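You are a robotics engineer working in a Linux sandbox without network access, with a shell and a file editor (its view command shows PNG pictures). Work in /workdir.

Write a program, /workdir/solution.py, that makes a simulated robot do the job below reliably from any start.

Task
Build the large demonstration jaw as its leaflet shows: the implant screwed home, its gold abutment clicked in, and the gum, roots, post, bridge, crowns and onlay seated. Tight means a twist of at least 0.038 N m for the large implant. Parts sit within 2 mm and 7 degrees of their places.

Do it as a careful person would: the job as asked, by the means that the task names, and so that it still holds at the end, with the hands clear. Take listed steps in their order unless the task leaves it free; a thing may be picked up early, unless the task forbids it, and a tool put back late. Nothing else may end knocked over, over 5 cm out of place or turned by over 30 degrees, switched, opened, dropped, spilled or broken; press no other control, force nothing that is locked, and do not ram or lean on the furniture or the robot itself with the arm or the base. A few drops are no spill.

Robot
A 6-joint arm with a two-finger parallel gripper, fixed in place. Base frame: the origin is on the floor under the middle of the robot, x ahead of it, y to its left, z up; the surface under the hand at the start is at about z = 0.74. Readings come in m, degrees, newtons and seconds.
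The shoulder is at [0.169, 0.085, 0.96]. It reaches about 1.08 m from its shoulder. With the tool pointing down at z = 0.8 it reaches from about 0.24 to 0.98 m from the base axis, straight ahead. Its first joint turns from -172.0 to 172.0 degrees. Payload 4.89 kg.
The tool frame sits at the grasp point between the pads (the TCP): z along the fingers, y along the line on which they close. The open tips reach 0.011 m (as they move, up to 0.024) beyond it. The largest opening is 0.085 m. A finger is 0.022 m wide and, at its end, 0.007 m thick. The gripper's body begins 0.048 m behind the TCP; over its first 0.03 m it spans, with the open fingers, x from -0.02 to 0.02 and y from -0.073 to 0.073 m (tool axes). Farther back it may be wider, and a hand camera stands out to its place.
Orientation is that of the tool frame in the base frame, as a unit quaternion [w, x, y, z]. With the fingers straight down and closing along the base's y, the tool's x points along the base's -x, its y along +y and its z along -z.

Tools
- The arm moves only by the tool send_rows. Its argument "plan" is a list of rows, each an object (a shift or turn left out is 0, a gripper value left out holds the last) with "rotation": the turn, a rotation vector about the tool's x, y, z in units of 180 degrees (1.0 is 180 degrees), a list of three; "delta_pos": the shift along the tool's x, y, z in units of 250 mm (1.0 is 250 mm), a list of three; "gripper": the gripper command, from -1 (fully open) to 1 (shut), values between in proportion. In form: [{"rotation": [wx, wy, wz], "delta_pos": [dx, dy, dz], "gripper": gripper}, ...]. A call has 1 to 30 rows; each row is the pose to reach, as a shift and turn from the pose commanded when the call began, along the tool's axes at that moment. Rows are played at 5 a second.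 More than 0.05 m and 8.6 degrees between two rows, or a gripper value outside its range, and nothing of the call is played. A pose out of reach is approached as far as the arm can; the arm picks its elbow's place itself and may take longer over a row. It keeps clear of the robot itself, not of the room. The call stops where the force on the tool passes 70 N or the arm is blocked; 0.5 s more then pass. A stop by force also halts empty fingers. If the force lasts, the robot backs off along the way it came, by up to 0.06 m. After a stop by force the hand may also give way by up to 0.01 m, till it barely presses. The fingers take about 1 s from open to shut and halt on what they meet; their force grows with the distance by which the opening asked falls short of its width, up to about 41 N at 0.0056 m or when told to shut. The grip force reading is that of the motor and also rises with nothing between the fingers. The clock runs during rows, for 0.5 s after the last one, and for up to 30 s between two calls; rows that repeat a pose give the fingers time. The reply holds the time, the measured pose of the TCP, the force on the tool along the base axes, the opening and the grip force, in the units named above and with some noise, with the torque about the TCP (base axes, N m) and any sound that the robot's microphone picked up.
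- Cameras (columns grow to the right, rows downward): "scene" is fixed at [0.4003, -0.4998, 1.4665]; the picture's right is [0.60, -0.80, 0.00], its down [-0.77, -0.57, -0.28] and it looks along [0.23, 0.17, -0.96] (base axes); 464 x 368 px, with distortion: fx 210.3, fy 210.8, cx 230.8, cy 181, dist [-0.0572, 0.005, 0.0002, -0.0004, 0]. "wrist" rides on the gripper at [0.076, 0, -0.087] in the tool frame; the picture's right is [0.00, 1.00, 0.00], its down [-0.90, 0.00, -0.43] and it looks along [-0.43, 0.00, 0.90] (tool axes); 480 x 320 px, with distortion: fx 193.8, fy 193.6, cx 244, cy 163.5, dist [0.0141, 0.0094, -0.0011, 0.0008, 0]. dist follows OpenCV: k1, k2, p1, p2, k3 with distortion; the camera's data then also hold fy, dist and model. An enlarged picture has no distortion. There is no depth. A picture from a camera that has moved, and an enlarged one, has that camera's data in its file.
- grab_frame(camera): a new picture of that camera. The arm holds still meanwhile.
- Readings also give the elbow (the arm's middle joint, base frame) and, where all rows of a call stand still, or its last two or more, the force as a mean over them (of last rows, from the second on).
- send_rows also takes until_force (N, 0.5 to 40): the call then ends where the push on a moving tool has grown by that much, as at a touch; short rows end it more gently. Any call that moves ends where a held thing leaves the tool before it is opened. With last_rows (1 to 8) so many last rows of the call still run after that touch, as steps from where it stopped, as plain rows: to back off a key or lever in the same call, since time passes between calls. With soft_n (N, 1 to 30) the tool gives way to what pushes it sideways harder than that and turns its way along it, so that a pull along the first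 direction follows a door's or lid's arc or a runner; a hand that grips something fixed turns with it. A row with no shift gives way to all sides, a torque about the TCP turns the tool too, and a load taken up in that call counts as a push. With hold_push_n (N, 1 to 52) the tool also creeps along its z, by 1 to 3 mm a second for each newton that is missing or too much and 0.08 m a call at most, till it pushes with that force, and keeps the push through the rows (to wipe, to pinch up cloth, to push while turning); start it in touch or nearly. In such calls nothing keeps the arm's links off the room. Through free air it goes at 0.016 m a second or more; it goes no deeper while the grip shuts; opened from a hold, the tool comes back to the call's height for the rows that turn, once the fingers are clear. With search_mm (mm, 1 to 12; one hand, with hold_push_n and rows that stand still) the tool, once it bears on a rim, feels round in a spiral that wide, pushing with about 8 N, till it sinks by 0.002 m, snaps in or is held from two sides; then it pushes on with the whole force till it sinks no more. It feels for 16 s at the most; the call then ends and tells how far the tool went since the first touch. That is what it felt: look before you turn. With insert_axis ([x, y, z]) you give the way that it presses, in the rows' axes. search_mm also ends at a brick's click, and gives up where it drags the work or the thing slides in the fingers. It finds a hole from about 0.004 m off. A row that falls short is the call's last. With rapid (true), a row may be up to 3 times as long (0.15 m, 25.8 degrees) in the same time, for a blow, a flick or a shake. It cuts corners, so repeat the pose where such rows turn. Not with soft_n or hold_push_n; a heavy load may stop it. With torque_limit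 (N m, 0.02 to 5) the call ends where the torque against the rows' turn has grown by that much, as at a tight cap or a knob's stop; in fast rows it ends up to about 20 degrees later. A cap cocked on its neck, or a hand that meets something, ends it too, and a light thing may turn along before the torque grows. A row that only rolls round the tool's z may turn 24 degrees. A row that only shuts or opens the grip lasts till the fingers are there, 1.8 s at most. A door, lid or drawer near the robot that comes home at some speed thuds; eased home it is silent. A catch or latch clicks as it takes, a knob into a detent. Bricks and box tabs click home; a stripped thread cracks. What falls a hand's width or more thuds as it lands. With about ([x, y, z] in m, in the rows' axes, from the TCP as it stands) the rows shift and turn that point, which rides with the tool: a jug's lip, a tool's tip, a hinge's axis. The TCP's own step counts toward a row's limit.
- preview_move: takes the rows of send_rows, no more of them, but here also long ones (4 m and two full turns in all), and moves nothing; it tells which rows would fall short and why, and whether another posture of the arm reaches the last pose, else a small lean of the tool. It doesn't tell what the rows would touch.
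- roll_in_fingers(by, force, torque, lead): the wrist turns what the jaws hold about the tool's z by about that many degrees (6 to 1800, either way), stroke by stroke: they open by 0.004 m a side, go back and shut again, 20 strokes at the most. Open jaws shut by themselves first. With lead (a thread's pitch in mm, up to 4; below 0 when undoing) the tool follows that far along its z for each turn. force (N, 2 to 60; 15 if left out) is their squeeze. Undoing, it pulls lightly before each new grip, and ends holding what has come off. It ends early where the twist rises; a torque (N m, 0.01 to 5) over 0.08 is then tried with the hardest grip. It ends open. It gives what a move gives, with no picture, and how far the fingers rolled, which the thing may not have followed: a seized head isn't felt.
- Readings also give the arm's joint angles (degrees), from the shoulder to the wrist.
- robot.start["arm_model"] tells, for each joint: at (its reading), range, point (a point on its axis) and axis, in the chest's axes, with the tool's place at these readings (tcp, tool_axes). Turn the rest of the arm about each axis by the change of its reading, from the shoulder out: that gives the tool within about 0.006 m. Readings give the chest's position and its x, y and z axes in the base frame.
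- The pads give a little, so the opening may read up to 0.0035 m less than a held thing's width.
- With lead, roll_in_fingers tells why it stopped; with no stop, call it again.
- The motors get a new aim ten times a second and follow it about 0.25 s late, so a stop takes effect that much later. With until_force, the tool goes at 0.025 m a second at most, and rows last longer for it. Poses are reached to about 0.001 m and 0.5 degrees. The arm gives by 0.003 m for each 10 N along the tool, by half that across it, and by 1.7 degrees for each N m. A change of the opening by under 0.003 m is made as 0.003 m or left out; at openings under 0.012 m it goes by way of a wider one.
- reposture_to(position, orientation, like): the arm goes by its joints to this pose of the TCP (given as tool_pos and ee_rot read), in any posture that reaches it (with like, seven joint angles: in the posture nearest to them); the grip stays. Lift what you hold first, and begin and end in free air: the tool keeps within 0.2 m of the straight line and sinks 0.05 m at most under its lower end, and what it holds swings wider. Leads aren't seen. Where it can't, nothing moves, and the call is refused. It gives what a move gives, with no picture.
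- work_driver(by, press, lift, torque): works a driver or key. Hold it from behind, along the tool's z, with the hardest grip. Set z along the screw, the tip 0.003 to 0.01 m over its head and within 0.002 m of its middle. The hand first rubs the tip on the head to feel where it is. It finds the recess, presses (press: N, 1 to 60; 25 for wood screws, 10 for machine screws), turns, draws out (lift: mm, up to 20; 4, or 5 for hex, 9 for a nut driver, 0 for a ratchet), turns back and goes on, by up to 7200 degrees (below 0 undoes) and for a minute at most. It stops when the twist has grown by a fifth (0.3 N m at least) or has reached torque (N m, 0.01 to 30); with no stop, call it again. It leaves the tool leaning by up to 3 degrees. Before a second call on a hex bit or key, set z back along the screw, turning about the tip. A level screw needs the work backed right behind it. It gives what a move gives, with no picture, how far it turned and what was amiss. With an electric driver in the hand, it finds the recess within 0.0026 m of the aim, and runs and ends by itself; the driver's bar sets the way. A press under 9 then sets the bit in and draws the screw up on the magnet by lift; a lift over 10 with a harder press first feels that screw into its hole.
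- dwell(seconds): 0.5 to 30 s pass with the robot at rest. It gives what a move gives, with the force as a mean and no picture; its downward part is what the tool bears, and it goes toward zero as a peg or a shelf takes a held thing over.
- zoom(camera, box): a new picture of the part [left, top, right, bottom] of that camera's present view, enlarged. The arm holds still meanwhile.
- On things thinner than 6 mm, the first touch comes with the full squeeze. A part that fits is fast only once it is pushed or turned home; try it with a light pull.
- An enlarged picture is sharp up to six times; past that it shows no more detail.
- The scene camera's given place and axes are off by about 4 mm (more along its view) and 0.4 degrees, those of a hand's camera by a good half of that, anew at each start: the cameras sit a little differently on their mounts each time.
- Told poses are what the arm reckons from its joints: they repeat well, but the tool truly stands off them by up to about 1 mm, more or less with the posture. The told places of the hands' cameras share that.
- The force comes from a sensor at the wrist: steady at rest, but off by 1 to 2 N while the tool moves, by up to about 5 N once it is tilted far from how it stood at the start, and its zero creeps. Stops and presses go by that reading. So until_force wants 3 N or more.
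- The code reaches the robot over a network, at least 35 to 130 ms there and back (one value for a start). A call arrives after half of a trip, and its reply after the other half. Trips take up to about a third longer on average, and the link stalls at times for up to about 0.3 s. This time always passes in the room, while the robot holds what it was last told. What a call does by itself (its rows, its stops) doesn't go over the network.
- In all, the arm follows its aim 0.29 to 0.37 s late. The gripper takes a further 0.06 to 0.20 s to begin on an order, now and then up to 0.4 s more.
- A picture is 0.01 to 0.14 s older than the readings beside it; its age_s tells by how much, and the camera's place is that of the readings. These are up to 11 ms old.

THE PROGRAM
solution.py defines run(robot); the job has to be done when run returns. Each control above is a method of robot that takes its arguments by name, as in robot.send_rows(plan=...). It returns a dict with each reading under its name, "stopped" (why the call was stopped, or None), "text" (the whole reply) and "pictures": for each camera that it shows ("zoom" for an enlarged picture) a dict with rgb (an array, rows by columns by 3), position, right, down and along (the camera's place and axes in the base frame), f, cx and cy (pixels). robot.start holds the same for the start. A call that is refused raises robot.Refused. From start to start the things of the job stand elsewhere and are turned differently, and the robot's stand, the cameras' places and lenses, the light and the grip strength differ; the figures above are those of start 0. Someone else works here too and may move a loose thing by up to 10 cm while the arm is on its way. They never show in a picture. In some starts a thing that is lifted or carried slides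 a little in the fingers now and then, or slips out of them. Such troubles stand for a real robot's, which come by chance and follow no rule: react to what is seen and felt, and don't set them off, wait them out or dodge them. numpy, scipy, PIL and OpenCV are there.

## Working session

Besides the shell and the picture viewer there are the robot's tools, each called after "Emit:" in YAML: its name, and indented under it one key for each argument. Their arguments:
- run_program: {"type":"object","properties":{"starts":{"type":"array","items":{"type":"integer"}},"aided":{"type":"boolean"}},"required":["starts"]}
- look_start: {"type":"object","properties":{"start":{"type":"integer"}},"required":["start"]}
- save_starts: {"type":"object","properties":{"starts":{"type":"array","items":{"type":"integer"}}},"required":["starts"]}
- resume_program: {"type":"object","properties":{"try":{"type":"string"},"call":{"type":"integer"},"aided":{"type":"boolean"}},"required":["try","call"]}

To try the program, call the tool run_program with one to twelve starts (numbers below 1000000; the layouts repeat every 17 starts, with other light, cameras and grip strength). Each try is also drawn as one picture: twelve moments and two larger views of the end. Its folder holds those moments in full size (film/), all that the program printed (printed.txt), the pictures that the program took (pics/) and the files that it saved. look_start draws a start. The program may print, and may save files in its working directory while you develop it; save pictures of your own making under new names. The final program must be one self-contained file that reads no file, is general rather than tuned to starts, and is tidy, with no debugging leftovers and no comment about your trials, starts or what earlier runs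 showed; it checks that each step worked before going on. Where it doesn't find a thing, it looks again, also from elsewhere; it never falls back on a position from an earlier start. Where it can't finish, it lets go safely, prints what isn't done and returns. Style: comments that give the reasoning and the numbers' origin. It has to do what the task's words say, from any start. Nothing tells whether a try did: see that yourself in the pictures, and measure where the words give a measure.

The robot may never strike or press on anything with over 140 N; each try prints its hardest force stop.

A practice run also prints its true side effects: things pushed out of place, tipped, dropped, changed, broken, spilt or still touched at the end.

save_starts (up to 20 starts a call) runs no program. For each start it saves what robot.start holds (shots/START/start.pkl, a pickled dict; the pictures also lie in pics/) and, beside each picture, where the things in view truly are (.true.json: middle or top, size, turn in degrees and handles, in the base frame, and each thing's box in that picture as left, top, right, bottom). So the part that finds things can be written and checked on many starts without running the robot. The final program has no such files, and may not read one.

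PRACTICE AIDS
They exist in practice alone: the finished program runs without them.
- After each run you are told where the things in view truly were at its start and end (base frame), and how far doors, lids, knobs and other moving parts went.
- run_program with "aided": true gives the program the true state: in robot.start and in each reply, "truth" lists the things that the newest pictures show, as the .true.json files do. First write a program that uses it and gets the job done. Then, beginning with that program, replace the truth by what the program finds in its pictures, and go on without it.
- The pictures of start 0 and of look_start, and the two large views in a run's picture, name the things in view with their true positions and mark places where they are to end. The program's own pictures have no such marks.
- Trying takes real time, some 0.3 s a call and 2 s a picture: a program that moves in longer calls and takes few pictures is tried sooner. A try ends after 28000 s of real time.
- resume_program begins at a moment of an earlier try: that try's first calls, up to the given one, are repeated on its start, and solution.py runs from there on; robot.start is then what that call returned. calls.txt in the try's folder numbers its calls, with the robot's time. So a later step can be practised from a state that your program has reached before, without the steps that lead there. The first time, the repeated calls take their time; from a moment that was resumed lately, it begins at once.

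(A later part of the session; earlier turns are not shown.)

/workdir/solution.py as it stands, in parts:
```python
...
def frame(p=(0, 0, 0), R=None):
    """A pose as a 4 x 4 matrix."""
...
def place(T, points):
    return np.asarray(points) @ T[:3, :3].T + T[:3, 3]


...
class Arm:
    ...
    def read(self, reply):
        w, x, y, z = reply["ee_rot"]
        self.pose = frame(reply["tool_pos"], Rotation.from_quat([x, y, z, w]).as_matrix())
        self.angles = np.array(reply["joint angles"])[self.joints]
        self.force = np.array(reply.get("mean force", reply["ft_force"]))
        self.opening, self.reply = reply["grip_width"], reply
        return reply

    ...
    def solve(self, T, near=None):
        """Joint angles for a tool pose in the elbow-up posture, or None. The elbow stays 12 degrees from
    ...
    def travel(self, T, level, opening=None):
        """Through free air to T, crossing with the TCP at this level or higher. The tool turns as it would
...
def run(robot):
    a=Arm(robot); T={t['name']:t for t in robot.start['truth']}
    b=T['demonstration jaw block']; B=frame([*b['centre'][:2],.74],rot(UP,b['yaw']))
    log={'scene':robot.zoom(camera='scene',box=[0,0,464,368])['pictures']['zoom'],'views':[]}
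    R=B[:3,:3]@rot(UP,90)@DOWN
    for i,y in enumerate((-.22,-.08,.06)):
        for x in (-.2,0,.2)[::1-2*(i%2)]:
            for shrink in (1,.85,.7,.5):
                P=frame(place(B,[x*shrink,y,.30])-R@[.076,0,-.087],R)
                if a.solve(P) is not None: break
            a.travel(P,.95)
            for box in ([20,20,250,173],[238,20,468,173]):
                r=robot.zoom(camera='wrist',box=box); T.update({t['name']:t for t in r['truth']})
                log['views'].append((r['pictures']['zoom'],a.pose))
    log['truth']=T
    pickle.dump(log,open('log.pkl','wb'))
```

```bash
cd /workdir; cat dev/see.py; cat dev/shapes0.py
```

```text
class View:
    """An enlarged picture (no distortion) with its camera and its colour edges."""

    def __init__(self, picture, mount=np.eye(4), blockers=()):
        axes = np.c_[picture["right"], picture["down"], picture["along"]]
        self.told = frame(picture["position"], Rotation.from_matrix(axes).as_matrix())
        self.set_mount(mount)
        self.f, self.centre = picture["f"], np.array([picture["cx"], picture["cy"]])
        self.rgb = picture["rgb"]
        self.size = np.array(self.rgb.shape[1::-1])
        self.blockers = list(blockers)
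        self._tensor = None

    def set_mount(self, mount):
        self.pose = self.told @ mount
        self.R, self.eye = self.pose[:3, :3], self.pose[:3, 3]

    def project(self, points):
        q = (np.asarray(points) - self.eye) @ self.R
        depth = np.maximum(q[..., 2], 0.005)
        return self.centre + self.f * q[..., :2] / depth[..., None], depth

    def rays(self, pixels):
        q = (np.asarray(pixels, float) - self.centre) / self.f
        return np.concatenate([q, np.ones(q.shape[:-1] + (1,))], -1) @ self.R.T

    def on_level(self, pixels, z):
        rays = self.rays(pixels)
        return self.eye + rays * ((z - self.eye[2]) / np.minimum(rays[..., 2:], -1e-3))

    def inside(self, pixels, margin=0):
        return np.all((pixels >= margin) & (pixels <= self.size - 1 - margin), -1)

    @property
    def tensor(self):
        """Per pixel: the squared colour gradient in units of the picture's grain, as its
        doubled-angle vector and its size. Soft shadows are filtered out."""
        if self._tensor is None:
            r, g, b = cv2.split(self.rgb.astype(np.float32))
            light = cv2.GaussianBlur((r + g + b) / 3, (0, 0), 8) + 40
            total = 0
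            for channel in ((r + g + b) / 3, r - g, (r + g) / 2 - b):
                channel = (cv2.GaussianBlur(channel, (0, 0), 1.0) - 0.7 * cv2.GaussianBlur(channel, (0, 0), 4)) / light
                gx, gy = cv2.Sobel(channel, -1, 1, 0) / 8, cv2.Sobel(channel, -1, 0, 1) / 8
                grain = max(np.percentile(gx * gx + gy * gy, 40) * 2, 0.0012 ** 2)
                total = total + np.dstack([gx * gx - gy * gy, 2 * gx * gy, gx * gx + gy * gy]) / np.float32(grain)
            self._tensor = total
        return self._tensor


def sample(image, pixels):
    pixels = np.asarray(pixels, np.float32)
    flat = pixels.reshape(-1, 2)
    rows = -(-len(flat) // 1024)
    grid = np.zeros((max(rows, 1) * 1024, 2), np.float32)
    grid[:len(flat)] = flat
    out = cv2.remap(image, grid.reshape(-1, 1024, 2), None, cv2.INTER_LINEAR)
    return out.reshape((-1,) + image.shape[2:])[:len(flat)].reshape(pixels.shape[:-1] + image.shape[2:])


def hidden(view, pixels, depth, bodies, slack=0.0012):
    """Which of these points lie behind one of the bodies, (shape, pose) each."""
    out = np.zeros(len(pixels), bool)
    if not len(pixels):
        return out
    low, high = pixels.min(0), pixels.max(0)
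    for shape, pose in bodies:
        uv, z = view.project(place(pose, shape.points))
        if np.any(uv.max(0) < low) or np.any(uv.min(0) > high):
            continue
        tri = uv[shape.faces]
        e1, e2 = tri[:, 1] - tri[:, 0], tri[:, 2] - tri[:, 0]
        det = e1[:, 0] * e2[:, 1] - e1[:, 1] * e2[:, 0]
        keep = (det < -1e-6) & np.all(tri.max(1) > low, 1) & np.all(tri.min(1) < high, 1)
        if not keep.any():
            continue
        e1, e2, det, first, w = e1[keep], e2[keep], det[keep], tri[keep, 0], 1 / z[shape.faces[keep]]
        ka, kb = np.array([e2[:, 1], -e2[:, 0]]) / det, np.array([-e1[:, 1], e1[:, 0]]) / det
        a, b = pixels @ ka - (first.T * ka).sum(0), pixels @ kb - (first.T * kb).sum(0)
        i, j = np.nonzero((a > 1e-3) & (b > 1e-3) & (a + b < 0.999))
        near = 1 / (w[j, 0] + a[i, j] * (w[j, 1] - w[j, 0]) + b[i, j] * (w[j, 2] - w[j, 0]))
        out[i[near < depth[i] - slack]] = True
    return out


def outline(shape, pose, view, others=(), count=150):
    """Points on the shape's visible silhouettes and creases: where they are on the shape,
    their pixels and their unit normals in the picture."""
    eye = place(inv(pose), view.eye)
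    to_eye = eye - shape.points[shape.edges[:, 0]]
    facing = np.einsum("esk,ek->es", shape.normals[shape.sides], to_eye) > 0
    chosen = shape.edges[(facing[:, 0] != facing[:, 1]) | (shape.sharp & facing.any(1))]
    uv = view.project(place(pose, shape.points))[0]
    step = uv[chosen[:, 1]] - uv[chosen[:, 0]]
    length = np.linalg.norm(step, axis=1)
    ends = np.cumsum(length)
    along = (np.arange(count) + 0.5) / count * ends[-1]
    which = np.searchsorted(ends, along)
    share = (1 - (ends[which] - along) / length[which])[:, None]
    local = shape.points[chosen[which, 0]] * (1 - share) + shape.points[chosen[which, 1]] * share
    pixels, depth = view.project(place(pose, local))
    normals = step[which, ::-1] * [1, -1] / length[which, None]
    keep = view.inside(pixels, 3)
    keep[keep] = ~hidden(view, pixels[keep], depth[keep], [(shape, pose), *others, *view.blockers])
    view.last_edges = chosen[which][keep], share[keep]
    return local[keep], pixels[keep], normals[keep]


def strength(view, pixels, normals):
    """The edge strength across these normals, in grains; the pixels may have further axes."""
    t = sample(view.tensor, pixels)
    c, s = normals[..., 0] ** 2 - normals[..., 1] ** 2, 2 * normals[..., 0] * normals[..., 1]
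    return np.sqrt(np.maximum(t[..., 0] * c + t[..., 1] * s, 0))


def match_edges(view, pixels, normals, reach):
    """Along each normal, the offset (px) of the likeliest edge within reach, and its weight (0 to 1)."""
    steps = np.arange(-np.ceil(reach) - 1, np.ceil(reach) + 2)
    s = strength(view, pixels[:, None] + steps[:, None] * normals[:, None], normals[:, None])
    left, mid, right = s[:, :-2], s[:, 1:-1], s[:, 2:]
    weight = np.where((mid >= left) & (mid > right), mid ** 2 / (mid ** 2 + 4 ** 2), 0)
    best = np.argmax(weight * (1 + 0.15 * np.log1p(mid)) * np.exp(-0.7 * (steps[1:-1] / reach) ** 2), 1)
    i = np.arange(len(s))
    left, mid, right = left[i, best], mid[i, best], right[i, best]
    fine = np.clip((right - left) / (2 * np.maximum(2 * mid - left - right, 1e-6)), -0.5, 0.5)
    return steps[best + 1] + fine, weight[i, best]


def edge_terms(shape, pose, view, others, reach, count=150):
    """For each visible outline point: its place, the pixels by which it moves across the edge per
    metre of shift, the offset of the edge found there, its weight, and the pixels per metre.
    reach is in metres."""
    local, pixels, normals = outline(shape, pose, view, others, count)
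    points = place(pose, local)
    depth = (points - view.eye) @ view.R[:, 2]
    scale = view.f / np.median(depth) if len(depth) else 1.0
    offset, weight = match_edges(view, pixels, normals, max(reach * scale, 1.5))
    slope = np.c_[normals, -((pixels - view.centre) * normals).sum(1) / view.f] * (view.f / depth)[:, None]
    return points, slope @ view.R.T, offset, weight, scale
# parametrised shapes for the offline fit: name -> (builder, dict of params)
def b_block(p):
    solids=[[ring(0,p['Pa'],p['Pb'],p['Pr']),ring(p['Ph'],p['Pa'],p['Pb'],p['Pr'])],
            [ring(p['Ph'],p['a'],p['b'],p['r']),ring(p['h'],p['a'],p['b'],p['r'])]]
    for x in (p['pin1'],p['pin2']):
        solids.append([ring(p['h'],p['pr'],p['pr'],None,x),ring(p['pz'],p['pr'],p['pr'],None,x),ring(p['pt'],p['pr2'],p['pr2'],None,x)])
    rims=[ring(p['h'],p['a1'],p['b1'],p['r1'],p['x1']),ring(p['h'],p['a2'],p['a2'],None,p['x2']),ring(p['h'],p['a3'],p['b3'],p['r3'],p['x3']),
          ring(p['h'],p['a5'],p['b5'],p['r5'],p['x5']),ring(p['h'],p['a5'],p['b5'],p['r5'],p['x6'])]
    return Shape(solids,rims)
P_block=dict(Pa=112,Pb=40,Pr=8,Ph=12,a=99,b=24,r=10,h=52,pin1=-89,pin2=91,pr=2.4,pz=57,pt=59,pr2=1.7,
  x1=-70,a1=8.7,b1=11.3,r1=8.2,x2=-46,a2=6.2,x3=-22.5,a3=10,b3=12.4,r3=9,x5=35.5,a5=13.8,b5=14.8,r5=10,x6=68.5)
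def b_gum(p):
    solids=[[ring(0,p['a'],p['b'],p['r']),ring(p['h0'],p['a'],p['b'],p['r']),ring(p['h'],p['a']-p['c'],p['b']-p['c'],p['r']-p['c'])]]
    rims=[ring(p['h'],p['a1'],p['b1'],p['r1'],p['x1']),ring(p['h'],p['a2'],p['a2'],None,p['x2']),ring(p['h'],p['a3'],p['b3'],p['r3'],p['x3']),
          ring(p['h'],p['a5'],p['b5'],p['r5'],p['x5']),ring(p['h'],p['a5'],p['b5'],p['r5'],p['x6']),ring(p['h'],p['pr'],p['pr'],None,p['pin1']),ring(p['h'],p['pr'],p['pr'],None,p['pin2'])]
    return Shape(solids,rims,smooth=[0])
P_gum=dict(a=99,b=23,r=10,h0=7.5,h=9,c=1,pin1=-89,pin2=91,pr=3,x1=-70,a1=8.7,b1=11.3,r1=8.2,x2=-46,a2=8.7,x3=-22.5,a3=10,b3=12.4,r3=9,x5=35.5,a5=13.8,b5=14.8,r5=10,x6=68.5)
def b_rack(p):
    solids=[[ring(0,p['a'],p['b'],p['r']),ring(p['h'],p['a'],p['b'],p['r'])]]
    X=[p['x0']+p['pitch']*(i-3.5) for i in range(8)]
    rims=[ring(p['h'],p['a1'],p['b1'],p['r1'],X[2]),ring(p['h'],p['a2'],p['a2'],None,X[3]),ring(p['h'],p['a3'],p['b3'],p['r3'],X[6]),
          ring(p['h'],p['a5'],p['b5'],p['r5'],X[0]),ring(p['h'],p['a5'],p['b5'],p['r5'],X[4])]
    return Shape(solids,rims)
P_rack=dict(a=188,b=26,r=4,h=36,x0=0,pitch=47,a1=9,b1=11.5,r1=8.4,a2=6.2,a3=10.2,b3=12.6,r3=9,a5=14,b5=15,r5=10)
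def body(p,n=4): return [ring(p[f'z{i}'],p[f'a{i}'],p[f'b{i}'],min(p[f'r{i}'],p[f'a{i}']-.01,p[f'b{i}']-.01)) for i in range(n)]
def stump(p): return [ring(p[f'sz{i}'],p[f'sa{i}'],p[f'sb{i}']) for i in range(3)]
def tab(pre,names,rows):
    return {f'{pre}{n}{i}':v for i,r in enumerate(rows) for n,v in zip(names,r)}
BN=('z','a','b','r'); SN=('z','a','b'); TN=('z','a','b','pow','x','y','taper','slope','saddle','cusps')
def b_canine(p): return Shape([body(p)],[ring(p['z3'],p['hr'],p['hr'])])
P_canine={**tab('',BN,[(0,2.5,5,2.2),(14,5,7.3,4.5),(30,6.8,9.2,6.5),(46,7,9.5,6.8)]),'hr':3.2}
def b_stumped(p): return Shape([body(p),stump({**p,'sz0':p['z3']})])
P_premolar={**tab('',BN,[(0,3.2,5.8,3),(14,6,8.3,5.5),(30,8.2,10.2,7.5),(46,8.5,10.5,8)]),**tab('s',SN,[(46,5.2,7),(56.5,4.3,6),(59,3.2,4.3)])}
P_molar={**tab('',BN,[(0,6.5,7.5,3.5),(14,9.3,10.3,6),(30,11.7,12.7,8.5),(46,12,13,9)]),**tab('s',SN,[(46,8,9),(56.5,7,8),(59,5,5.6)])}
def trings(p,n,pre='t',x=0): return [tooth_ring(*[p.get(f'{pre}{k}{i}',0)+(x if k=='x' else 0) for k in TN]) for i in range(n)]
def b_drilled(p): return Shape([body(p),trings({**p,'tz0':p['z3']},3)],[ring(p['tz2'],p['ha'],p['hb'],p['hr'],p['hx'])])
P_drilled={**tab('',BN,[(0,6.5,7.5,3.5),(14,9.3,10.3,6),(30,11.7,12.7,8.5),(46,12,13,9)]),**tab('t',TN[:7],[(46,12,13,3,0,0,0),(52,14,15,3,0,0,0),(59,15,16,3,0,0,0)]),'ha':8.5,'hb':6,'hr':2.5,'hx':0}
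def b_post(p): return Shape([[ring(0,1.7,1.7),ring(1,2.3,2.3),ring(13,2.3,2.3)],stump(p)])
P_post=tab('s',SN,[(13,4.2,6.8),(23.5,3.5,5.8),(26,2.6,4.2)])
def b_abut(p): return Shape([[ring(0,2.5,2.5),ring(1,3.2,3.2),ring(8,3.2,3.2)],[ring(8,p['fr'],p['fr']),ring(p['sz0'],p['fr'],p['fr'])],stump(p)])
P_abut={**tab('s',SN,[(10,5.4,6.2),(19.5,4.6,5.3),(22,3.5,3.8)]),'fr':7.5}
def crown_rings(p,n,pre='t',x=0):
    R=trings(p,n,pre,x); last=R[-1]; c=last.mean(0)
    return R+[(last-c)*[.25,.25,.1]+c+[0,0,p[pre+'pit']]]
def b_crown(n): return lambda p: Shape([crown_rings(p,n)],smooth=[0])
def pad(rows): return [tuple(r)+(0,)*(10-len(r)) for r in rows]
P_pointed={**tab('t',TN,pad([(0,7,9.5,2.3),(7,9,12,2.2),(14,10.5,11.5,2),(21,11,8,1.8),(26,9,4.3,1.8),(29.5,4,1.8,2)])),'tpit':1}
P_icrown={**tab('t',TN,pad([(0,7.5,9.5,2.4),(6,9.7,12.5,2.5),(12,11,13.5,2.5),(17,10.6,12.3,2.5),(20.5,9,10.5,2.5,0,0,0,0,-1),(22.5,6.5,8,2.4,0,0,0,0,-2.5)])),'tpit':-3}
P_onlay={**tab('t',TN,pad([(7,15.3,16.4,3.2),(11,15,15.8,3.2),(15,13.8,14.3,3.2),(18,11.5,11.8,3.2,0,0,0,0,0,-1)])),'tpit':-3}
def b_onlay(p): return Shape([[ring(0,6.5,4,2),ring(7,7,4.5,2)],crown_rings(p,4)],smooth=[1])
def b_bridge(p): return Shape([crown_rings(p,5,k) for k in 'uvw'],smooth=[0,1,2])
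def _u(x,a,b,pw,z0=0): return [(z0,a*.75,b*.78,pw,x),(6,a*.92,b*.95,pw,x),(12,a,b,pw,x),(18,a*.93,b*.88,pw,x),(22.5,a*.7,b*.66,pw,x)]
P_bridge={**tab('u',TN,pad(_u(-31.7,10.8,13.5,2.5))),'upit':-3,**tab('v',TN,pad(_u(-4.5,16.3,16.3,3.2,2))),'vpit':-3,**tab('w',TN,pad(_u(27,15.5,16.3,3.2))),'wpit':-3}
def b_implant(p): return Shape([[ring(0,p['r0'],p['r0']),ring(p['z1'],p['r1'],p['r1']),ring(p['z2'],p['r1'],p['r1'])],[ring(p['z2'],p['r2'],p['r2']),ring(p['z3'],p['r2'],p['r2']),ring(p['z4'],p['r3'],p['r3'])]],[ring(p['z4'],p['hr'],p['hr'])])
P_implant=dict(r0=3.2,z1=2,r1=4.7,z2=30,r2=7.5,z3=42.5,z4=43,r3=7,hr=4)
SPEC={'gum strip':(b_gum,P_gum,0,()),'root rack':(b_rack,P_rack,0,('x0',)),
 'hollow canine root':(b_canine,P_canine,0,('z0',)),'premolar root':(b_stumped,P_premolar,0,('z0','sz0')),'molar root':(b_stumped,P_molar,0,('z0','sz0')),
 'drilled molar':(b_drilled,P_drilled,0,('z0','tz0')),'core post':(b_post,P_post,23,()),'implant abutment':(b_abut,P_abut,28,()),
 'molar onlay':(b_onlay,P_onlay,29,('tz0','tslope0','tsaddle0','tcusps0')),'large bridge':(b_bridge,P_bridge,0,[k+n+'0' for k in 'uw' for n in('z','slope','saddle','cusps')]),
 'large pointed crown':(b_crown(6),P_pointed,0,('tz0','tslope0','tsaddle0','tcusps0')),'large implant crown':(b_crown(6),P_icrown,0,('tz0','tslope0','tsaddle0','tcusps0'))}
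```

Emit:
run_program:
  starts: [0,1,2,3,4,5,6,7,8]
  aided: true

```text
start 0: the program crashed; ended at 17 s after 25 calls; force stops 0; side effects: none; picture: runs/011_start0/film.png
truly, at the start (base frame, m): demonstration jaw block middle [0.522, -0.601, 0.769], turned -91.0 degrees; gum strip middle [0.614, -0.592, 0.745], turned -87.0 degrees; hollow canine root middle [0.581, -0.458, 0.763], turned -16.0 degrees; premolar root middle [0.69, -0.775, 0.769], turned 6.0 degrees; molar root middle [0.728, -0.554, 0.769], turned 118.0 degrees; drilled molar middle [0.506, -0.79, 0.769], turned -71.0 degrees; core post middle [0.421, -0.457, 0.776], turned -91.0 degrees; molar onlay middle [0.417, -0.739, 0.779], turned -91.0 degrees; large bridge middle [0.591, -0.385, 0.753], turned 136.0 degrees; large pointed crown middle [0.344, -0.424, 0.756], turned 177.0 degrees; large implant crown middle [0.561, -0.764, 0.753], turned 100.0 degrees; large implant middle [0.348, -0.487, 0.747], turned -14.0 degrees; implant abutment middle [0.418, -0.645, 0.779], turned -91.0 degrees; blue mailer right front ear middle [0.393, -0.116, 0.741], turned to -0.0 degrees (shut 90.0, open 0.0); blue mailer right inner wall middle [0.48, -0.187, 0.741], turned to 0.0 degrees (shut 90.0, open 0.0); blue mailer right wall top middle [0.48, -0.155, 0.741], turned to 0.0 degrees (shut 90.0, open 0.0)
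truly, at the end (base frame, m): demonstration jaw block middle [0.522, -0.601, 0.769], turned -91.0 degrees; gum strip middle [0.614, -0.592, 0.745], turned -87.0 degrees; hollow canine root middle [0.581, -0.458, 0.763], turned -16.0 degrees; premolar root middle [0.69, -0.775, 0.769], turned 6.0 degrees; molar root middle [0.728, -0.554, 0.769], turned 118.0 degrees; drilled molar middle [0.506, -0.79, 0.769], turned -71.0 degrees; molar onlay middle [0.417, -0.739, 0.779], turned -91.0 degrees; large bridge middle [0.591, -0.385, 0.753], turned 136.0 degrees; large implant crown middle [0.561, -0.764, 0.753], turned 100.0 degrees; demonstration jaw leaflet middle [0.865, -0.522, 0.873], turned -89.0 degrees; root rack middle [0.419, -0.575, 0.758], turned -91.0 degrees; address label middle [0.622, -0.245, 0.815], turned -90.0 degrees; label feeder middle [0.656, -0.245, 0.777], turned -90.0 degrees
truly, parts that move: blue mailer right front ear turns from 90 (shut) to 0 (open) degrees: -0 at the start, -0 to -0 on the way, -0 at the end; blue mailer right inner wall turns from 90 (shut) to 0 (open) degrees: 0 at the start, 0 to 0 on the way, 0 at the end; blue mailer right wall top turns from 90 (shut) to 0 (open) degrees: 0 at the start, 0 to 0 on the way, 0 at the end
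Traceback (most recent call last):
  File "solution.py", line 249, in run
    a.travel(P,.95)
    ~~~~~~~~^^^^^^^
  File "solution.py", line 220, in travel
    raise Trouble("a pose is out of reach")
<run_path>.Trouble: a pose is out of reach

start 1: the program ran to its end; ended at 20 s after 28 calls; force stops 0; side effects: none; picture: runs/011_start1/film.png
truly, at the start (base frame, m): demonstration jaw block middle [0.622, -0.376, 0.769], turned -86.0 degrees; gum strip middle [0.728, -0.429, 0.745], turned -91.0 degrees; hollow canine root middle [0.498, -0.189, 0.763], turned 23.0 degrees; premolar root middle [0.457, -0.476, 0.769], turned -151.0 degrees; molar root middle [0.46, -0.275, 0.769], turned 153.0 degrees; drilled molar middle [0.748, -0.19, 0.769], turned 82.0 degrees; core post middle [0.52, -0.308, 0.776], turned -90.0 degrees; molar onlay middle [0.519, -0.59, 0.779], turned -90.0 degrees; large bridge middle [0.578, -0.156, 0.753], turned -67.0 degrees; large pointed crown middle [0.457, -0.393, 0.756], turned -59.0 degrees; large implant crown middle [0.635, -0.59, 0.753], turned 47.0 degrees; large implant middle [0.76, -0.276, 0.747], turned 92.0 degrees; implant abutment middle [0.52, -0.496, 0.779], turned -90.0 degrees; root rack middle [0.52, -0.425, 0.758], turned -90.0 degrees; address label middle [0.722, -0.095, 0.815], turned -90.0 degrees; label feeder middle [0.756, -0.095, 0.777], turned -90.0 degrees
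truly, at the end (base frame, m): demonstration jaw block middle [0.622, -0.376, 0.769], turned -86.0 degrees; gum strip middle [0.728, -0.429, 0.745], turned -91.0 degrees; hollow canine root middle [0.498, -0.189, 0.763], turned 23.0 degrees; premolar root middle [0.457, -0.476, 0.769], turned -151.0 degrees; molar root middle [0.46, -0.275, 0.769], turned 153.0 degrees; drilled molar middle [0.748, -0.19, 0.769], turned 82.0 degrees; core post middle [0.52, -0.308, 0.776], turned -90.0 degrees; molar onlay middle [0.519, -0.59, 0.779], turned -90.0 degrees; large bridge middle [0.578, -0.156, 0.753], turned -67.0 degrees; large pointed crown middle [0.457, -0.393, 0.756], turned -59.0 degrees; large implant crown middle [0.635, -0.59, 0.753], turned 47.0 degrees; large implant middle [0.76, -0.276, 0.747], turned 92.0 degrees; implant abutment middle [0.52, -0.496, 0.779], turned -90.0 degrees; demonstration jaw leaflet middle [0.98, -0.401, 0.873], turned -81.0 degrees; root rack middle [0.52, -0.425, 0.758], turned -90.0 degrees; label feeder middle [0.756, -0.095, 0.777], turned -90.0 degrees
truly, parts that move: blue mailer right inner wall turns from 90 (shut) to 0 (open) degrees: 0 at the start, 0 to 0 on the way, 0 at the end; blue mailer right wall top turns from 90 (shut) to 0 (open) degrees: 0 at the start, 0 to 0 on the way, 0 at the end

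start 2: the program crashed; ended at 16 s after 19 calls; force stops 0; side effects: none; picture: runs/011_start2/film.png
truly, at the start (base frame, m): demonstration jaw block middle [0.33, 0.675, 0.769], turned -49.0 degrees; gum strip middle [0.401, 0.764, 0.745], turned -42.0 degrees; hollow canine root middle [0.217, 0.771, 0.763], turned -131.0 degrees; premolar root middle [0.554, 0.69, 0.769], turned 92.0 degrees; molar root middle [0.254, 0.902, 0.769], turned -119.0 degrees; drilled molar middle [0.331, 0.896, 0.769], turned -163.0 degrees; molar onlay middle [0.36, 0.516, 0.779], turned -45.0 degrees; large bridge middle [0.089, 0.857, 0.753], turned 115.0 degrees; large pointed crown middle [0.206, 0.585, 0.756], turned -41.0 degrees; large implant crown middle [0.499, 0.781, 0.753], turned -17.0 degrees; large implant middle [0.438, 0.746, 0.753], turned 152.0 degrees
truly, at the end (base frame, m): demonstration jaw block middle [0.33, 0.675, 0.769], turned -49.0 degrees; gum strip middle [0.401, 0.764, 0.745], turned -42.0 degrees; hollow canine root middle [0.217, 0.771, 0.763], turned -131.0 degrees; premolar root middle [0.554, 0.69, 0.769], turned 92.0 degrees; molar root middle [0.254, 0.902, 0.769], turned -119.0 degrees; drilled molar middle [0.331, 0.896, 0.769], turned -163.0 degrees; core post middle [0.161, 0.716, 0.776], turned -45.0 degrees; molar onlay middle [0.36, 0.516, 0.779], turned -45.0 degrees; large bridge middle [0.089, 0.857, 0.753], turned 115.0 degrees; large pointed crown middle [0.206, 0.585, 0.756], turned -41.0 degrees; large implant crown middle [0.499, 0.781, 0.753], turned -17.0 degrees; large implant middle [0.438, 0.746, 0.753], turned 152.0 degrees; implant abutment middle [0.294, 0.583, 0.779], turned -45.0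 degrees; address label middle [0.153, 1.009, 0.815], turned -45.0 degrees; label feeder middle [0.177, 1.033, 0.777], turned -45.0 degrees; root rack middle [0.244, 0.633, 0.758], turned -45.0 degrees
truly, parts that move: blue mailer right inner wall turns from 90 (shut) to 0 (open) degrees: 0 at the start, 0 to 0 on the way, 0 at the end; blue mailer right wall top turns from 90 (shut) to 0 (open) degrees: 0 at the start, 0 to 0 on the way, 0 at the end; blue mailer right outer wall turns from 90 (shut) to 0 (open) degrees: -0 at the start, -0 to -0 on the way, -0 at the end; blue mailer right front ear turns from 90 (shut) to 0 (open) degrees: -0 at the start, -0 to -0 on the way, -0 at the end
Traceback (most recent call last):
  File "solution.py", line 249, in run
    a.travel(P,.95)
    ~~~~~~~~^^^^^^^
  File "solution.py", line 220, in travel
    raise Trouble("a pose is out of reach")
<run_path>.Trouble: a pose is out of reach

start 3: the program ran to its end; ended at 19 s after 28 calls; force stops 0; side effects: none; picture: runs/011_start3/film.png
truly, at the start (base frame, m): demonstration jaw block middle [0.494, -0.52, 0.769], turned -94.0 degrees; gum strip middle [0.585, -0.525, 0.745], turned -90.0 degrees; hollow canine root middle [0.302, -0.54, 0.763], turned 174.0 degrees; premolar root middle [0.468, -0.702, 0.769], turned 140.0 degrees; molar root middle [0.304, -0.491, 0.769], turned 176.0 degrees; drilled molar middle [0.48, -0.275, 0.769], turned 10.0 degrees; core post middle [0.379, -0.404, 0.776], turned -91.0 degrees; molar onlay middle [0.371, -0.685, 0.779], turned -91.0 degrees; large bridge middle [0.544, -0.341, 0.753], turned 175.0 degrees; large pointed crown middle [0.544, -0.697, 0.756], turned 67.0 degrees; large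 implant crown middle [0.651, -0.625, 0.753], turned 101.0 degrees; large implant middle [0.299, -0.675, 0.747], turned 67.0 degrees; implant abutment middle [0.374, -0.592, 0.779], turned -91.0 degrees; address label middle [0.572, -0.195, 0.815], turned -90.0 degrees; blue mailer right inner wall middle [0.43, -0.137, 0.741], turned to 0.0 degrees (shut 90.0, open 0.0); label feeder middle [0.606, -0.195, 0.777], turned -90.0 degrees
truly, at the end (base frame, m): demonstration jaw block middle [0.494, -0.52, 0.769], turned -94.0 degrees; gum strip middle [0.585, -0.525, 0.745], turned -90.0 degrees; hollow canine root middle [0.302, -0.54, 0.763], turned 174.0 degrees; premolar root middle [0.468, -0.702, 0.769], turned 140.0 degrees; molar root middle [0.304, -0.491, 0.769], turned 176.0 degrees; drilled molar middle [0.48, -0.275, 0.769], turned 10.0 degrees; molar onlay middle [0.371, -0.685, 0.779], turned -91.0 degrees; large bridge middle [0.544, -0.341, 0.753], turned 175.0 degrees; large pointed crown middle [0.544, -0.697, 0.756], turned 67.0 degrees; large implant crown middle [0.651, -0.625, 0.753], turned 101.0 degrees; large implant middle [0.299, -0.675, 0.747], turned 67.0 degrees; demonstration jaw leaflet middle [0.818, -0.468, 0.873], turned -92.0 degrees; root rack middle [0.375, -0.521, 0.758], turned -91.0 degrees
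truly, parts that move: blue mailer right inner wall turns from 90 (shut) to 0 (open) degrees: 0 at the start, 0 to 0 on the way, 0 at the end

start 4: the program ran to its end; ended at 20 s after 28 calls; force stops 0; side effects: none; picture: runs/011_start4/film.png
truly, at the start (base frame, m): demonstration jaw block middle [0.597, -0.449, 0.769], turned -92.0 degrees; gum strip middle [0.685, -0.475, 0.745], turned -90.0 degrees; hollow canine root middle [0.415, -0.665, 0.763], turned 166.0 degrees; premolar root middle [0.516, -0.501, 0.769], turned -154.0 degrees; molar root middle [0.478, -0.25, 0.769], turned -123.0 degrees; drilled molar middle [0.705, -0.293, 0.769], turned 179.0 degrees; core post middle [0.47, -0.358, 0.776], turned -90.0 degrees; molar onlay middle [0.469, -0.639, 0.779], turned -90.0 degrees; large bridge middle [0.58, -0.273, 0.753], turned 177.0 degrees; large pointed crown middle [0.747, -0.498, 0.756], turned 60.0 degrees; large implant crown middle [0.402, -0.564, 0.753], turned -81.0 degrees; large implant middle [0.551, -0.202, 0.747], turned 115.0 degrees; address label middle [0.672, -0.145, 0.815], turned -90.0 degrees; label feeder middle [0.706, -0.145, 0.777], turned -90.0 degrees; blue mailer right inner wall middle [0.53, -0.087, 0.741], turned to 0.0 degrees (shut 90.0, open 0.0); blue mailer right wall top middle [0.53, -0.055, 0.741], turned to 0.0 degrees (shut 90.0, open 0.0)
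truly, at the end (base frame, m): demonstration jaw block middle [0.597, -0.449, 0.769], turned -92.0 degrees; gum strip middle [0.685, -0.475, 0.745], turned -90.0 degrees; hollow canine root middle [0.415, -0.665, 0.763], turned 166.0 degrees; premolar root middle [0.516, -0.501, 0.769], turned -154.0 degrees; drilled molar middle [0.705, -0.293, 0.769], turned 179.0 degrees; molar onlay middle [0.469, -0.639, 0.779], turned -90.0 degrees; large bridge middle [0.58, -0.273, 0.753], turned 177.0 degrees; large pointed crown middle [0.747, -0.498, 0.756], turned 60.0 degrees; large implant crown middle [0.402, -0.564, 0.753], turned -81.0 degrees; demonstration jaw leaflet middle [0.907, -0.422, 0.873], turned -95.0 degrees; root rack middle [0.47, -0.475, 0.758], turned -90.0 degrees; address label middle [0.672, -0.145, 0.815], turned -90.0 degrees; label feeder middle [0.706, -0.145, 0.777], turned -90.0 degrees
truly, parts that move: blue mailer right inner wall turns from 90 (shut) to 0 (open) degrees: 0 at the start, 0 to 0 on the way, 0 at the end; blue mailer right wall top turns from 90 (shut) to 0 (open) degrees: 0 at the start, 0 to 0 on the way, 0 at the end; blue mailer right lid wing turns from 90 (shut) to 0 (open) degrees: 0 at the start, 0 to 0 on the way, 0 at the end

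start 5: the program ran to its end; ended at 21 s after 28 calls; force stops 0; side effects: none; picture: runs/011_start5/film.png
truly, at the start (base frame, m): demonstration jaw block middle [0.588, -0.41, 0.769], turned -95.0 degrees; gum strip middle [0.685, -0.425, 0.745], turned -90.0 degrees; hollow canine root middle [0.514, -0.438, 0.763], turned -88.0 degrees; premolar root middle [0.406, -0.212, 0.769], turned 175.0 degrees; molar root middle [0.454, -0.157, 0.769], turned 90.0 degrees; drilled molar middle [0.734, -0.506, 0.769], turned 126.0 degrees; core post middle [0.47, -0.308, 0.776], turned -90.0 degrees; molar onlay middle [0.47, -0.589, 0.779], turned -90.0 degrees; large bridge middle [0.694, -0.227, 0.753], turned -140.0 degrees; large pointed crown middle [0.624, -0.62, 0.756], turned -160.0 degrees; large implant crown middle [0.41, -0.581, 0.753], turned 171.0 degrees; large implant middle [0.385, -0.302, 0.747], turned -179.0 degrees; implant abutment middle [0.47, -0.496, 0.779], turned -90.0 degrees; root rack middle [0.47, -0.425, 0.758], turned -90.0 degrees
truly, at the end (base frame, m): demonstration jaw block middle [0.588, -0.41, 0.769], turned -95.0 degrees; gum strip middle [0.685, -0.425, 0.745], turned -90.0 degrees; molar root middle [0.454, -0.157, 0.769], turned 90.0 degrees; drilled molar middle [0.734, -0.506, 0.769], turned 126.0 degrees; molar onlay middle [0.47, -0.589, 0.779], turned -90.0 degrees; large bridge middle [0.694, -0.227, 0.753], turned -140.0 degrees; large pointed crown middle [0.624, -0.62, 0.756], turned -160.0 degrees; large implant crown middle [0.41, -0.581, 0.753], turned 171.0 degrees; root rack middle [0.47, -0.425, 0.758], turned -90.0 degrees; demonstration jaw leaflet middle [0.927, -0.348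, 0.873], turned -101.0 degrees
truly, parts that move: blue mailer right inner wall turns from 90 (shut) to 0 (open) degrees: 0 at the start, 0 to 0 on the way, 0 at the end; blue mailer right wall top turns from 90 (shut) to 0 (open) degrees: 0 at the start, 0 to 0 on the way, 0 at the end

start 6: the program crashed; ended at 17 s after 25 calls; force stops 0; side effects: none; picture: runs/011_start6/film.png
truly, at the start (base frame, m): demonstration jaw block middle [0.63, -0.479, 0.769], turned -96.0 degrees; gum strip middle [0.735, -0.475, 0.745], turned -90.0 degrees; hollow canine root middle [0.574, -0.296, 0.763], turned 84.0 degrees; premolar root middle [0.752, -0.586, 0.769], turned -3.0 degrees; molar root middle [0.74, -0.337, 0.769], turned 19.0 degrees; drilled molar middle [0.635, -0.232, 0.769], turned 155.0 degrees; core post middle [0.51, -0.35, 0.776], turned -90.0 degrees; molar onlay middle [0.512, -0.632, 0.779], turned -90.0 degrees; large bridge middle [0.499, -0.18, 0.753], turned -89.0 degrees; large pointed crown middle [0.831, -0.502, 0.756], turned -120.0 degrees; large implant crown middle [0.796, -0.611, 0.753], turned 90.0 degrees; large implant middle [0.428, -0.339, 0.746], turned -148.0 degrees; implant abutment middle [0.511, -0.538, 0.779], turned -90.0 degrees; root rack middle [0.511, -0.467, 0.758], turned -90.0 degrees; address label middle [0.722, -0.145, 0.815], turned -90.0 degrees; blue mailer right inner wall middle [0.58, -0.087, 0.741], turned to 0.0 degrees (shut 90.0, open 0.0)
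truly, at the end (base frame, m): demonstration jaw block middle [0.63, -0.479, 0.769], turned -96.0 degrees; gum strip middle [0.735, -0.475, 0.745], turned -90.0 degrees; hollow canine root middle [0.574, -0.296, 0.763], turned 84.0 degrees; premolar root middle [0.752, -0.586, 0.769], turned -3.0 degrees; molar root middle [0.74, -0.337, 0.769], turned 19.0 degrees; drilled molar middle [0.635, -0.232, 0.769], turned 155.0 degrees; molar onlay middle [0.512, -0.632, 0.779], turned -90.0 degrees; large bridge middle [0.499, -0.18, 0.753], turned -89.0 degrees; large pointed crown middle [0.831, -0.502, 0.756], turned -120.0 degrees; large implant crown middle [0.796, -0.611, 0.753], turned 90.0 degrees; large implant middle [0.428, -0.339, 0.746], turned -148.0 degrees; implant abutment middle [0.511, -0.538, 0.779], turned -90.0 degrees; demonstration jaw leaflet middle [0.975, -0.468, 0.873], turned -94.0 degrees; root rack middle [0.511, -0.467, 0.758], turned -90.0 degrees; address label middle [0.722, -0.145, 0.815], turned -90.0 degrees; label feeder middle [0.756, -0.145, 0.777], turned -90.0 degrees
truly, parts that move: blue mailer right inner wall turns from 90 (shut) to 0 (open) degrees: 0 at the start, 0 to 0 on the way, 0 at the end
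Traceback (most recent call last):
  File "solution.py", line 249, in run
    a.travel(P,.95)
    ~~~~~~~~^^^^^^^
  File "solution.py", line 220, in travel
    raise Trouble("a pose is out of reach")
<run_path>.Trouble: a pose is out of reach

start 7: the program ran to its end; ended at 22 s after 28 calls; force stops 0; side effects: none; picture: runs/011_start7/film.png
truly, at the start (base frame, m): demonstration jaw block middle [0.576, -0.44, 0.769], turned -88.0 degrees; gum strip middle [0.691, -0.418, 0.745], turned -89.0 degrees; hollow canine root middle [0.771, -0.42, 0.763], turned 167.0 degrees; premolar root middle [0.417, -0.486, 0.769], turned 53.0 degrees; molar root middle [0.415, -0.204, 0.769], turned -129.0 degrees; drilled molar middle [0.492, -0.186, 0.769], turned -152.0 degrees; core post middle [0.487, -0.363, 0.776], turned -91.0 degrees; molar onlay middle [0.481, -0.644, 0.779], turned -91.0 degrees; large bridge middle [0.587, -0.226, 0.753], turned 132.0 degrees; large pointed crown middle [0.757, -0.596, 0.756], turned 67.0 degrees; large implant crown middle [0.415, -0.667, 0.753], turned -161.0 degrees; large implant middle [0.695, -0.555, 0.747], turned 71.0 degrees; implant abutment middle [0.483, -0.551, 0.779], turned -91.0 degrees
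truly, at the end (base frame, m): demonstration jaw block middle [0.576, -0.44, 0.769], turned -88.0 degrees; gum strip middle [0.691, -0.418, 0.745], turned -89.0 degrees; hollow canine root middle [0.771, -0.42, 0.763], turned 167.0 degrees; premolar root middle [0.417, -0.486, 0.769], turned 53.0 degrees; molar root middle [0.415, -0.204, 0.769], turned -129.0 degrees; molar onlay middle [0.481, -0.644, 0.779], turned -91.0 degrees; large bridge middle [0.587, -0.226, 0.753], turned 132.0 degrees; large pointed crown middle [0.757, -0.596, 0.756], turned 67.0 degrees; large implant crown middle [0.415, -0.667, 0.753], turned -161.0 degrees; large implant middle [0.695, -0.555, 0.747], turned 71.0 degrees; demonstration jaw leaflet middle [0.932, -0.471, 0.873], turned -87.0 degrees; root rack middle [0.485, -0.48, 0.758], turned -91.0 degrees
truly, parts that move: blue mailer right inner wall turns from 90 (shut) to 0 (open) degrees: 0 at the start, 0 to 0 on the way, 0 at the end; blue mailer right wall top turns from 90 (shut) to 0 (open) degrees: 0 at the start, 0 to 0 on the way, 0 at the end

start 8: the program crashed; ended at 17 s after 22 calls; force stops 0; side effects: none; picture: runs/011_start8/film.png
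truly, at the start (base frame, m): demonstration jaw block middle [0.692, -0.503, 0.769], turned -88.0 degrees; gum strip middle [0.785, -0.475, 0.745], turned -90.0 degrees; hollow canine root middle [0.615, -0.424, 0.763], turned -117.0 degrees; premolar root middle [0.501, -0.359, 0.769], turned 138.0 degrees; molar root middle [0.767, -0.341, 0.769], turned 177.0 degrees; drilled molar middle [0.678, -0.34, 0.769], turned -163.0 degrees; core post middle [0.57, -0.358, 0.776], turned -90.0 degrees; molar onlay middle [0.57, -0.639, 0.779], turned -90.0 degrees; large bridge middle [0.546, -0.192, 0.753], turned -162.0 degrees; large pointed crown middle [0.508, -0.519, 0.756], turned -79.0 degrees; large implant crown middle [0.773, -0.643, 0.753], turned 95.0 degrees; large implant middle [0.849, -0.459, 0.747], turned 136.0 degrees; implant abutment middle [0.57, -0.546, 0.779], turned -90.0 degrees
truly, at the end (base frame, m): demonstration jaw block middle [0.692, -0.503, 0.769], turned -88.0 degrees; gum strip middle [0.785, -0.475, 0.745], turned -90.0 degrees; hollow canine root middle [0.615, -0.424, 0.763], turned -117.0 degrees; premolar root middle [0.501, -0.359, 0.769], turned 138.0 degrees; molar root middle [0.767, -0.341, 0.769], turned 177.0 degrees; drilled molar middle [0.678, -0.34, 0.769], turned -163.0 degrees; molar onlay middle [0.57, -0.639, 0.779], turned -90.0 degrees; large bridge middle [0.546, -0.192, 0.753], turned -162.0 degrees; large pointed crown middle [0.508, -0.519, 0.756], turned -79.0 degrees; large implant crown middle [0.773, -0.643, 0.753], turned 95.0 degrees; large implant middle [0.849, -0.459, 0.747], turned 136.0 degrees; implant abutment middle [0.57, -0.546, 0.779], turned -90.0 degrees; address label middle [0.772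, -0.145, 0.815], turned -90.0 degrees; label feeder middle [0.806, -0.145, 0.777], turned -90.0 degrees; demonstration jaw leaflet middle [1.024, -0.4, 0.873], turned -82.0 degrees; blue mailer right inner wall middle [0.63, -0.087, 0.741], turned to 0.0 degrees (shut 90.0, open 0.0)
truly, parts that move: blue mailer right inner wall turns from 90 (shut) to 0 (open) degrees: 0 at the start, 0 to 0 on the way, 0 at the end
Traceback (most recent call last):
  File "solution.py", line 249, in run
    a.travel(P,.95)
    ~~~~~~~~^^^^^^^
  File "solution.py", line 220, in travel
    raise Trouble("a pose is out of reach")
<run_path>.Trouble: a pose is out of reach
```

```bash
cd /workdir
python3 - <<'E'
s=open('solution.py').read()
old=s[s.index("            for shrink in"):s.index("            a.travel(P,.95)")]
new='''            P=frame(place(B,[x,y,.30])-R@[.076,0,-.087],R)
            while a.solve(P) is None: P[:2,3]*=.98
'''
s=s.replace(old,new)
open('solution.py','w').write(s)
E
tail -22 solution.py; ls runs/011_start1
```

```text
        stopped = self.play(poses + [T], opening)
        if stopped:
            raise Trouble(f"the arm was stopped on its way ({stopped})")

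    def set_opening(self, opening):
        self.play([self.aim] * 3, opening)
import pickle
def run(robot):
    a=Arm(robot); T={t['name']:t for t in robot.start['truth']}
    b=T['demonstration jaw block']; B=frame([*b['centre'][:2],.74],rot(UP,b['yaw']))
    log={'scene':robot.zoom(camera='scene',box=[0,0,464,368])['pictures']['zoom'],'views':[]}
    R=B[:3,:3]@rot(UP,90)@DOWN
    for i,y in enumerate((-.22,-.08,.06)):
        for x in (-.2,0,.2)[::1-2*(i%2)]:
            P=frame(place(B,[x,y,.30])-R@[.076,0,-.087],R)
            while a.solve(P) is None: P[:2,3]*=.98
            a.travel(P,.95)
            for box in ([20,20,250,173],[238,20,468,173]):
                r=robot.zoom(camera='wrist',box=box); T.update({t['name']:t for t in r['truth']})
                log['views'].append((r['pictures']['zoom'],a.pose))
    log['truth']=T
    pickle.dump(log,open('log.pkl','wb'))
calls.txt
film
film.png
log.pkl
pics
printed.txt
solution.py
```

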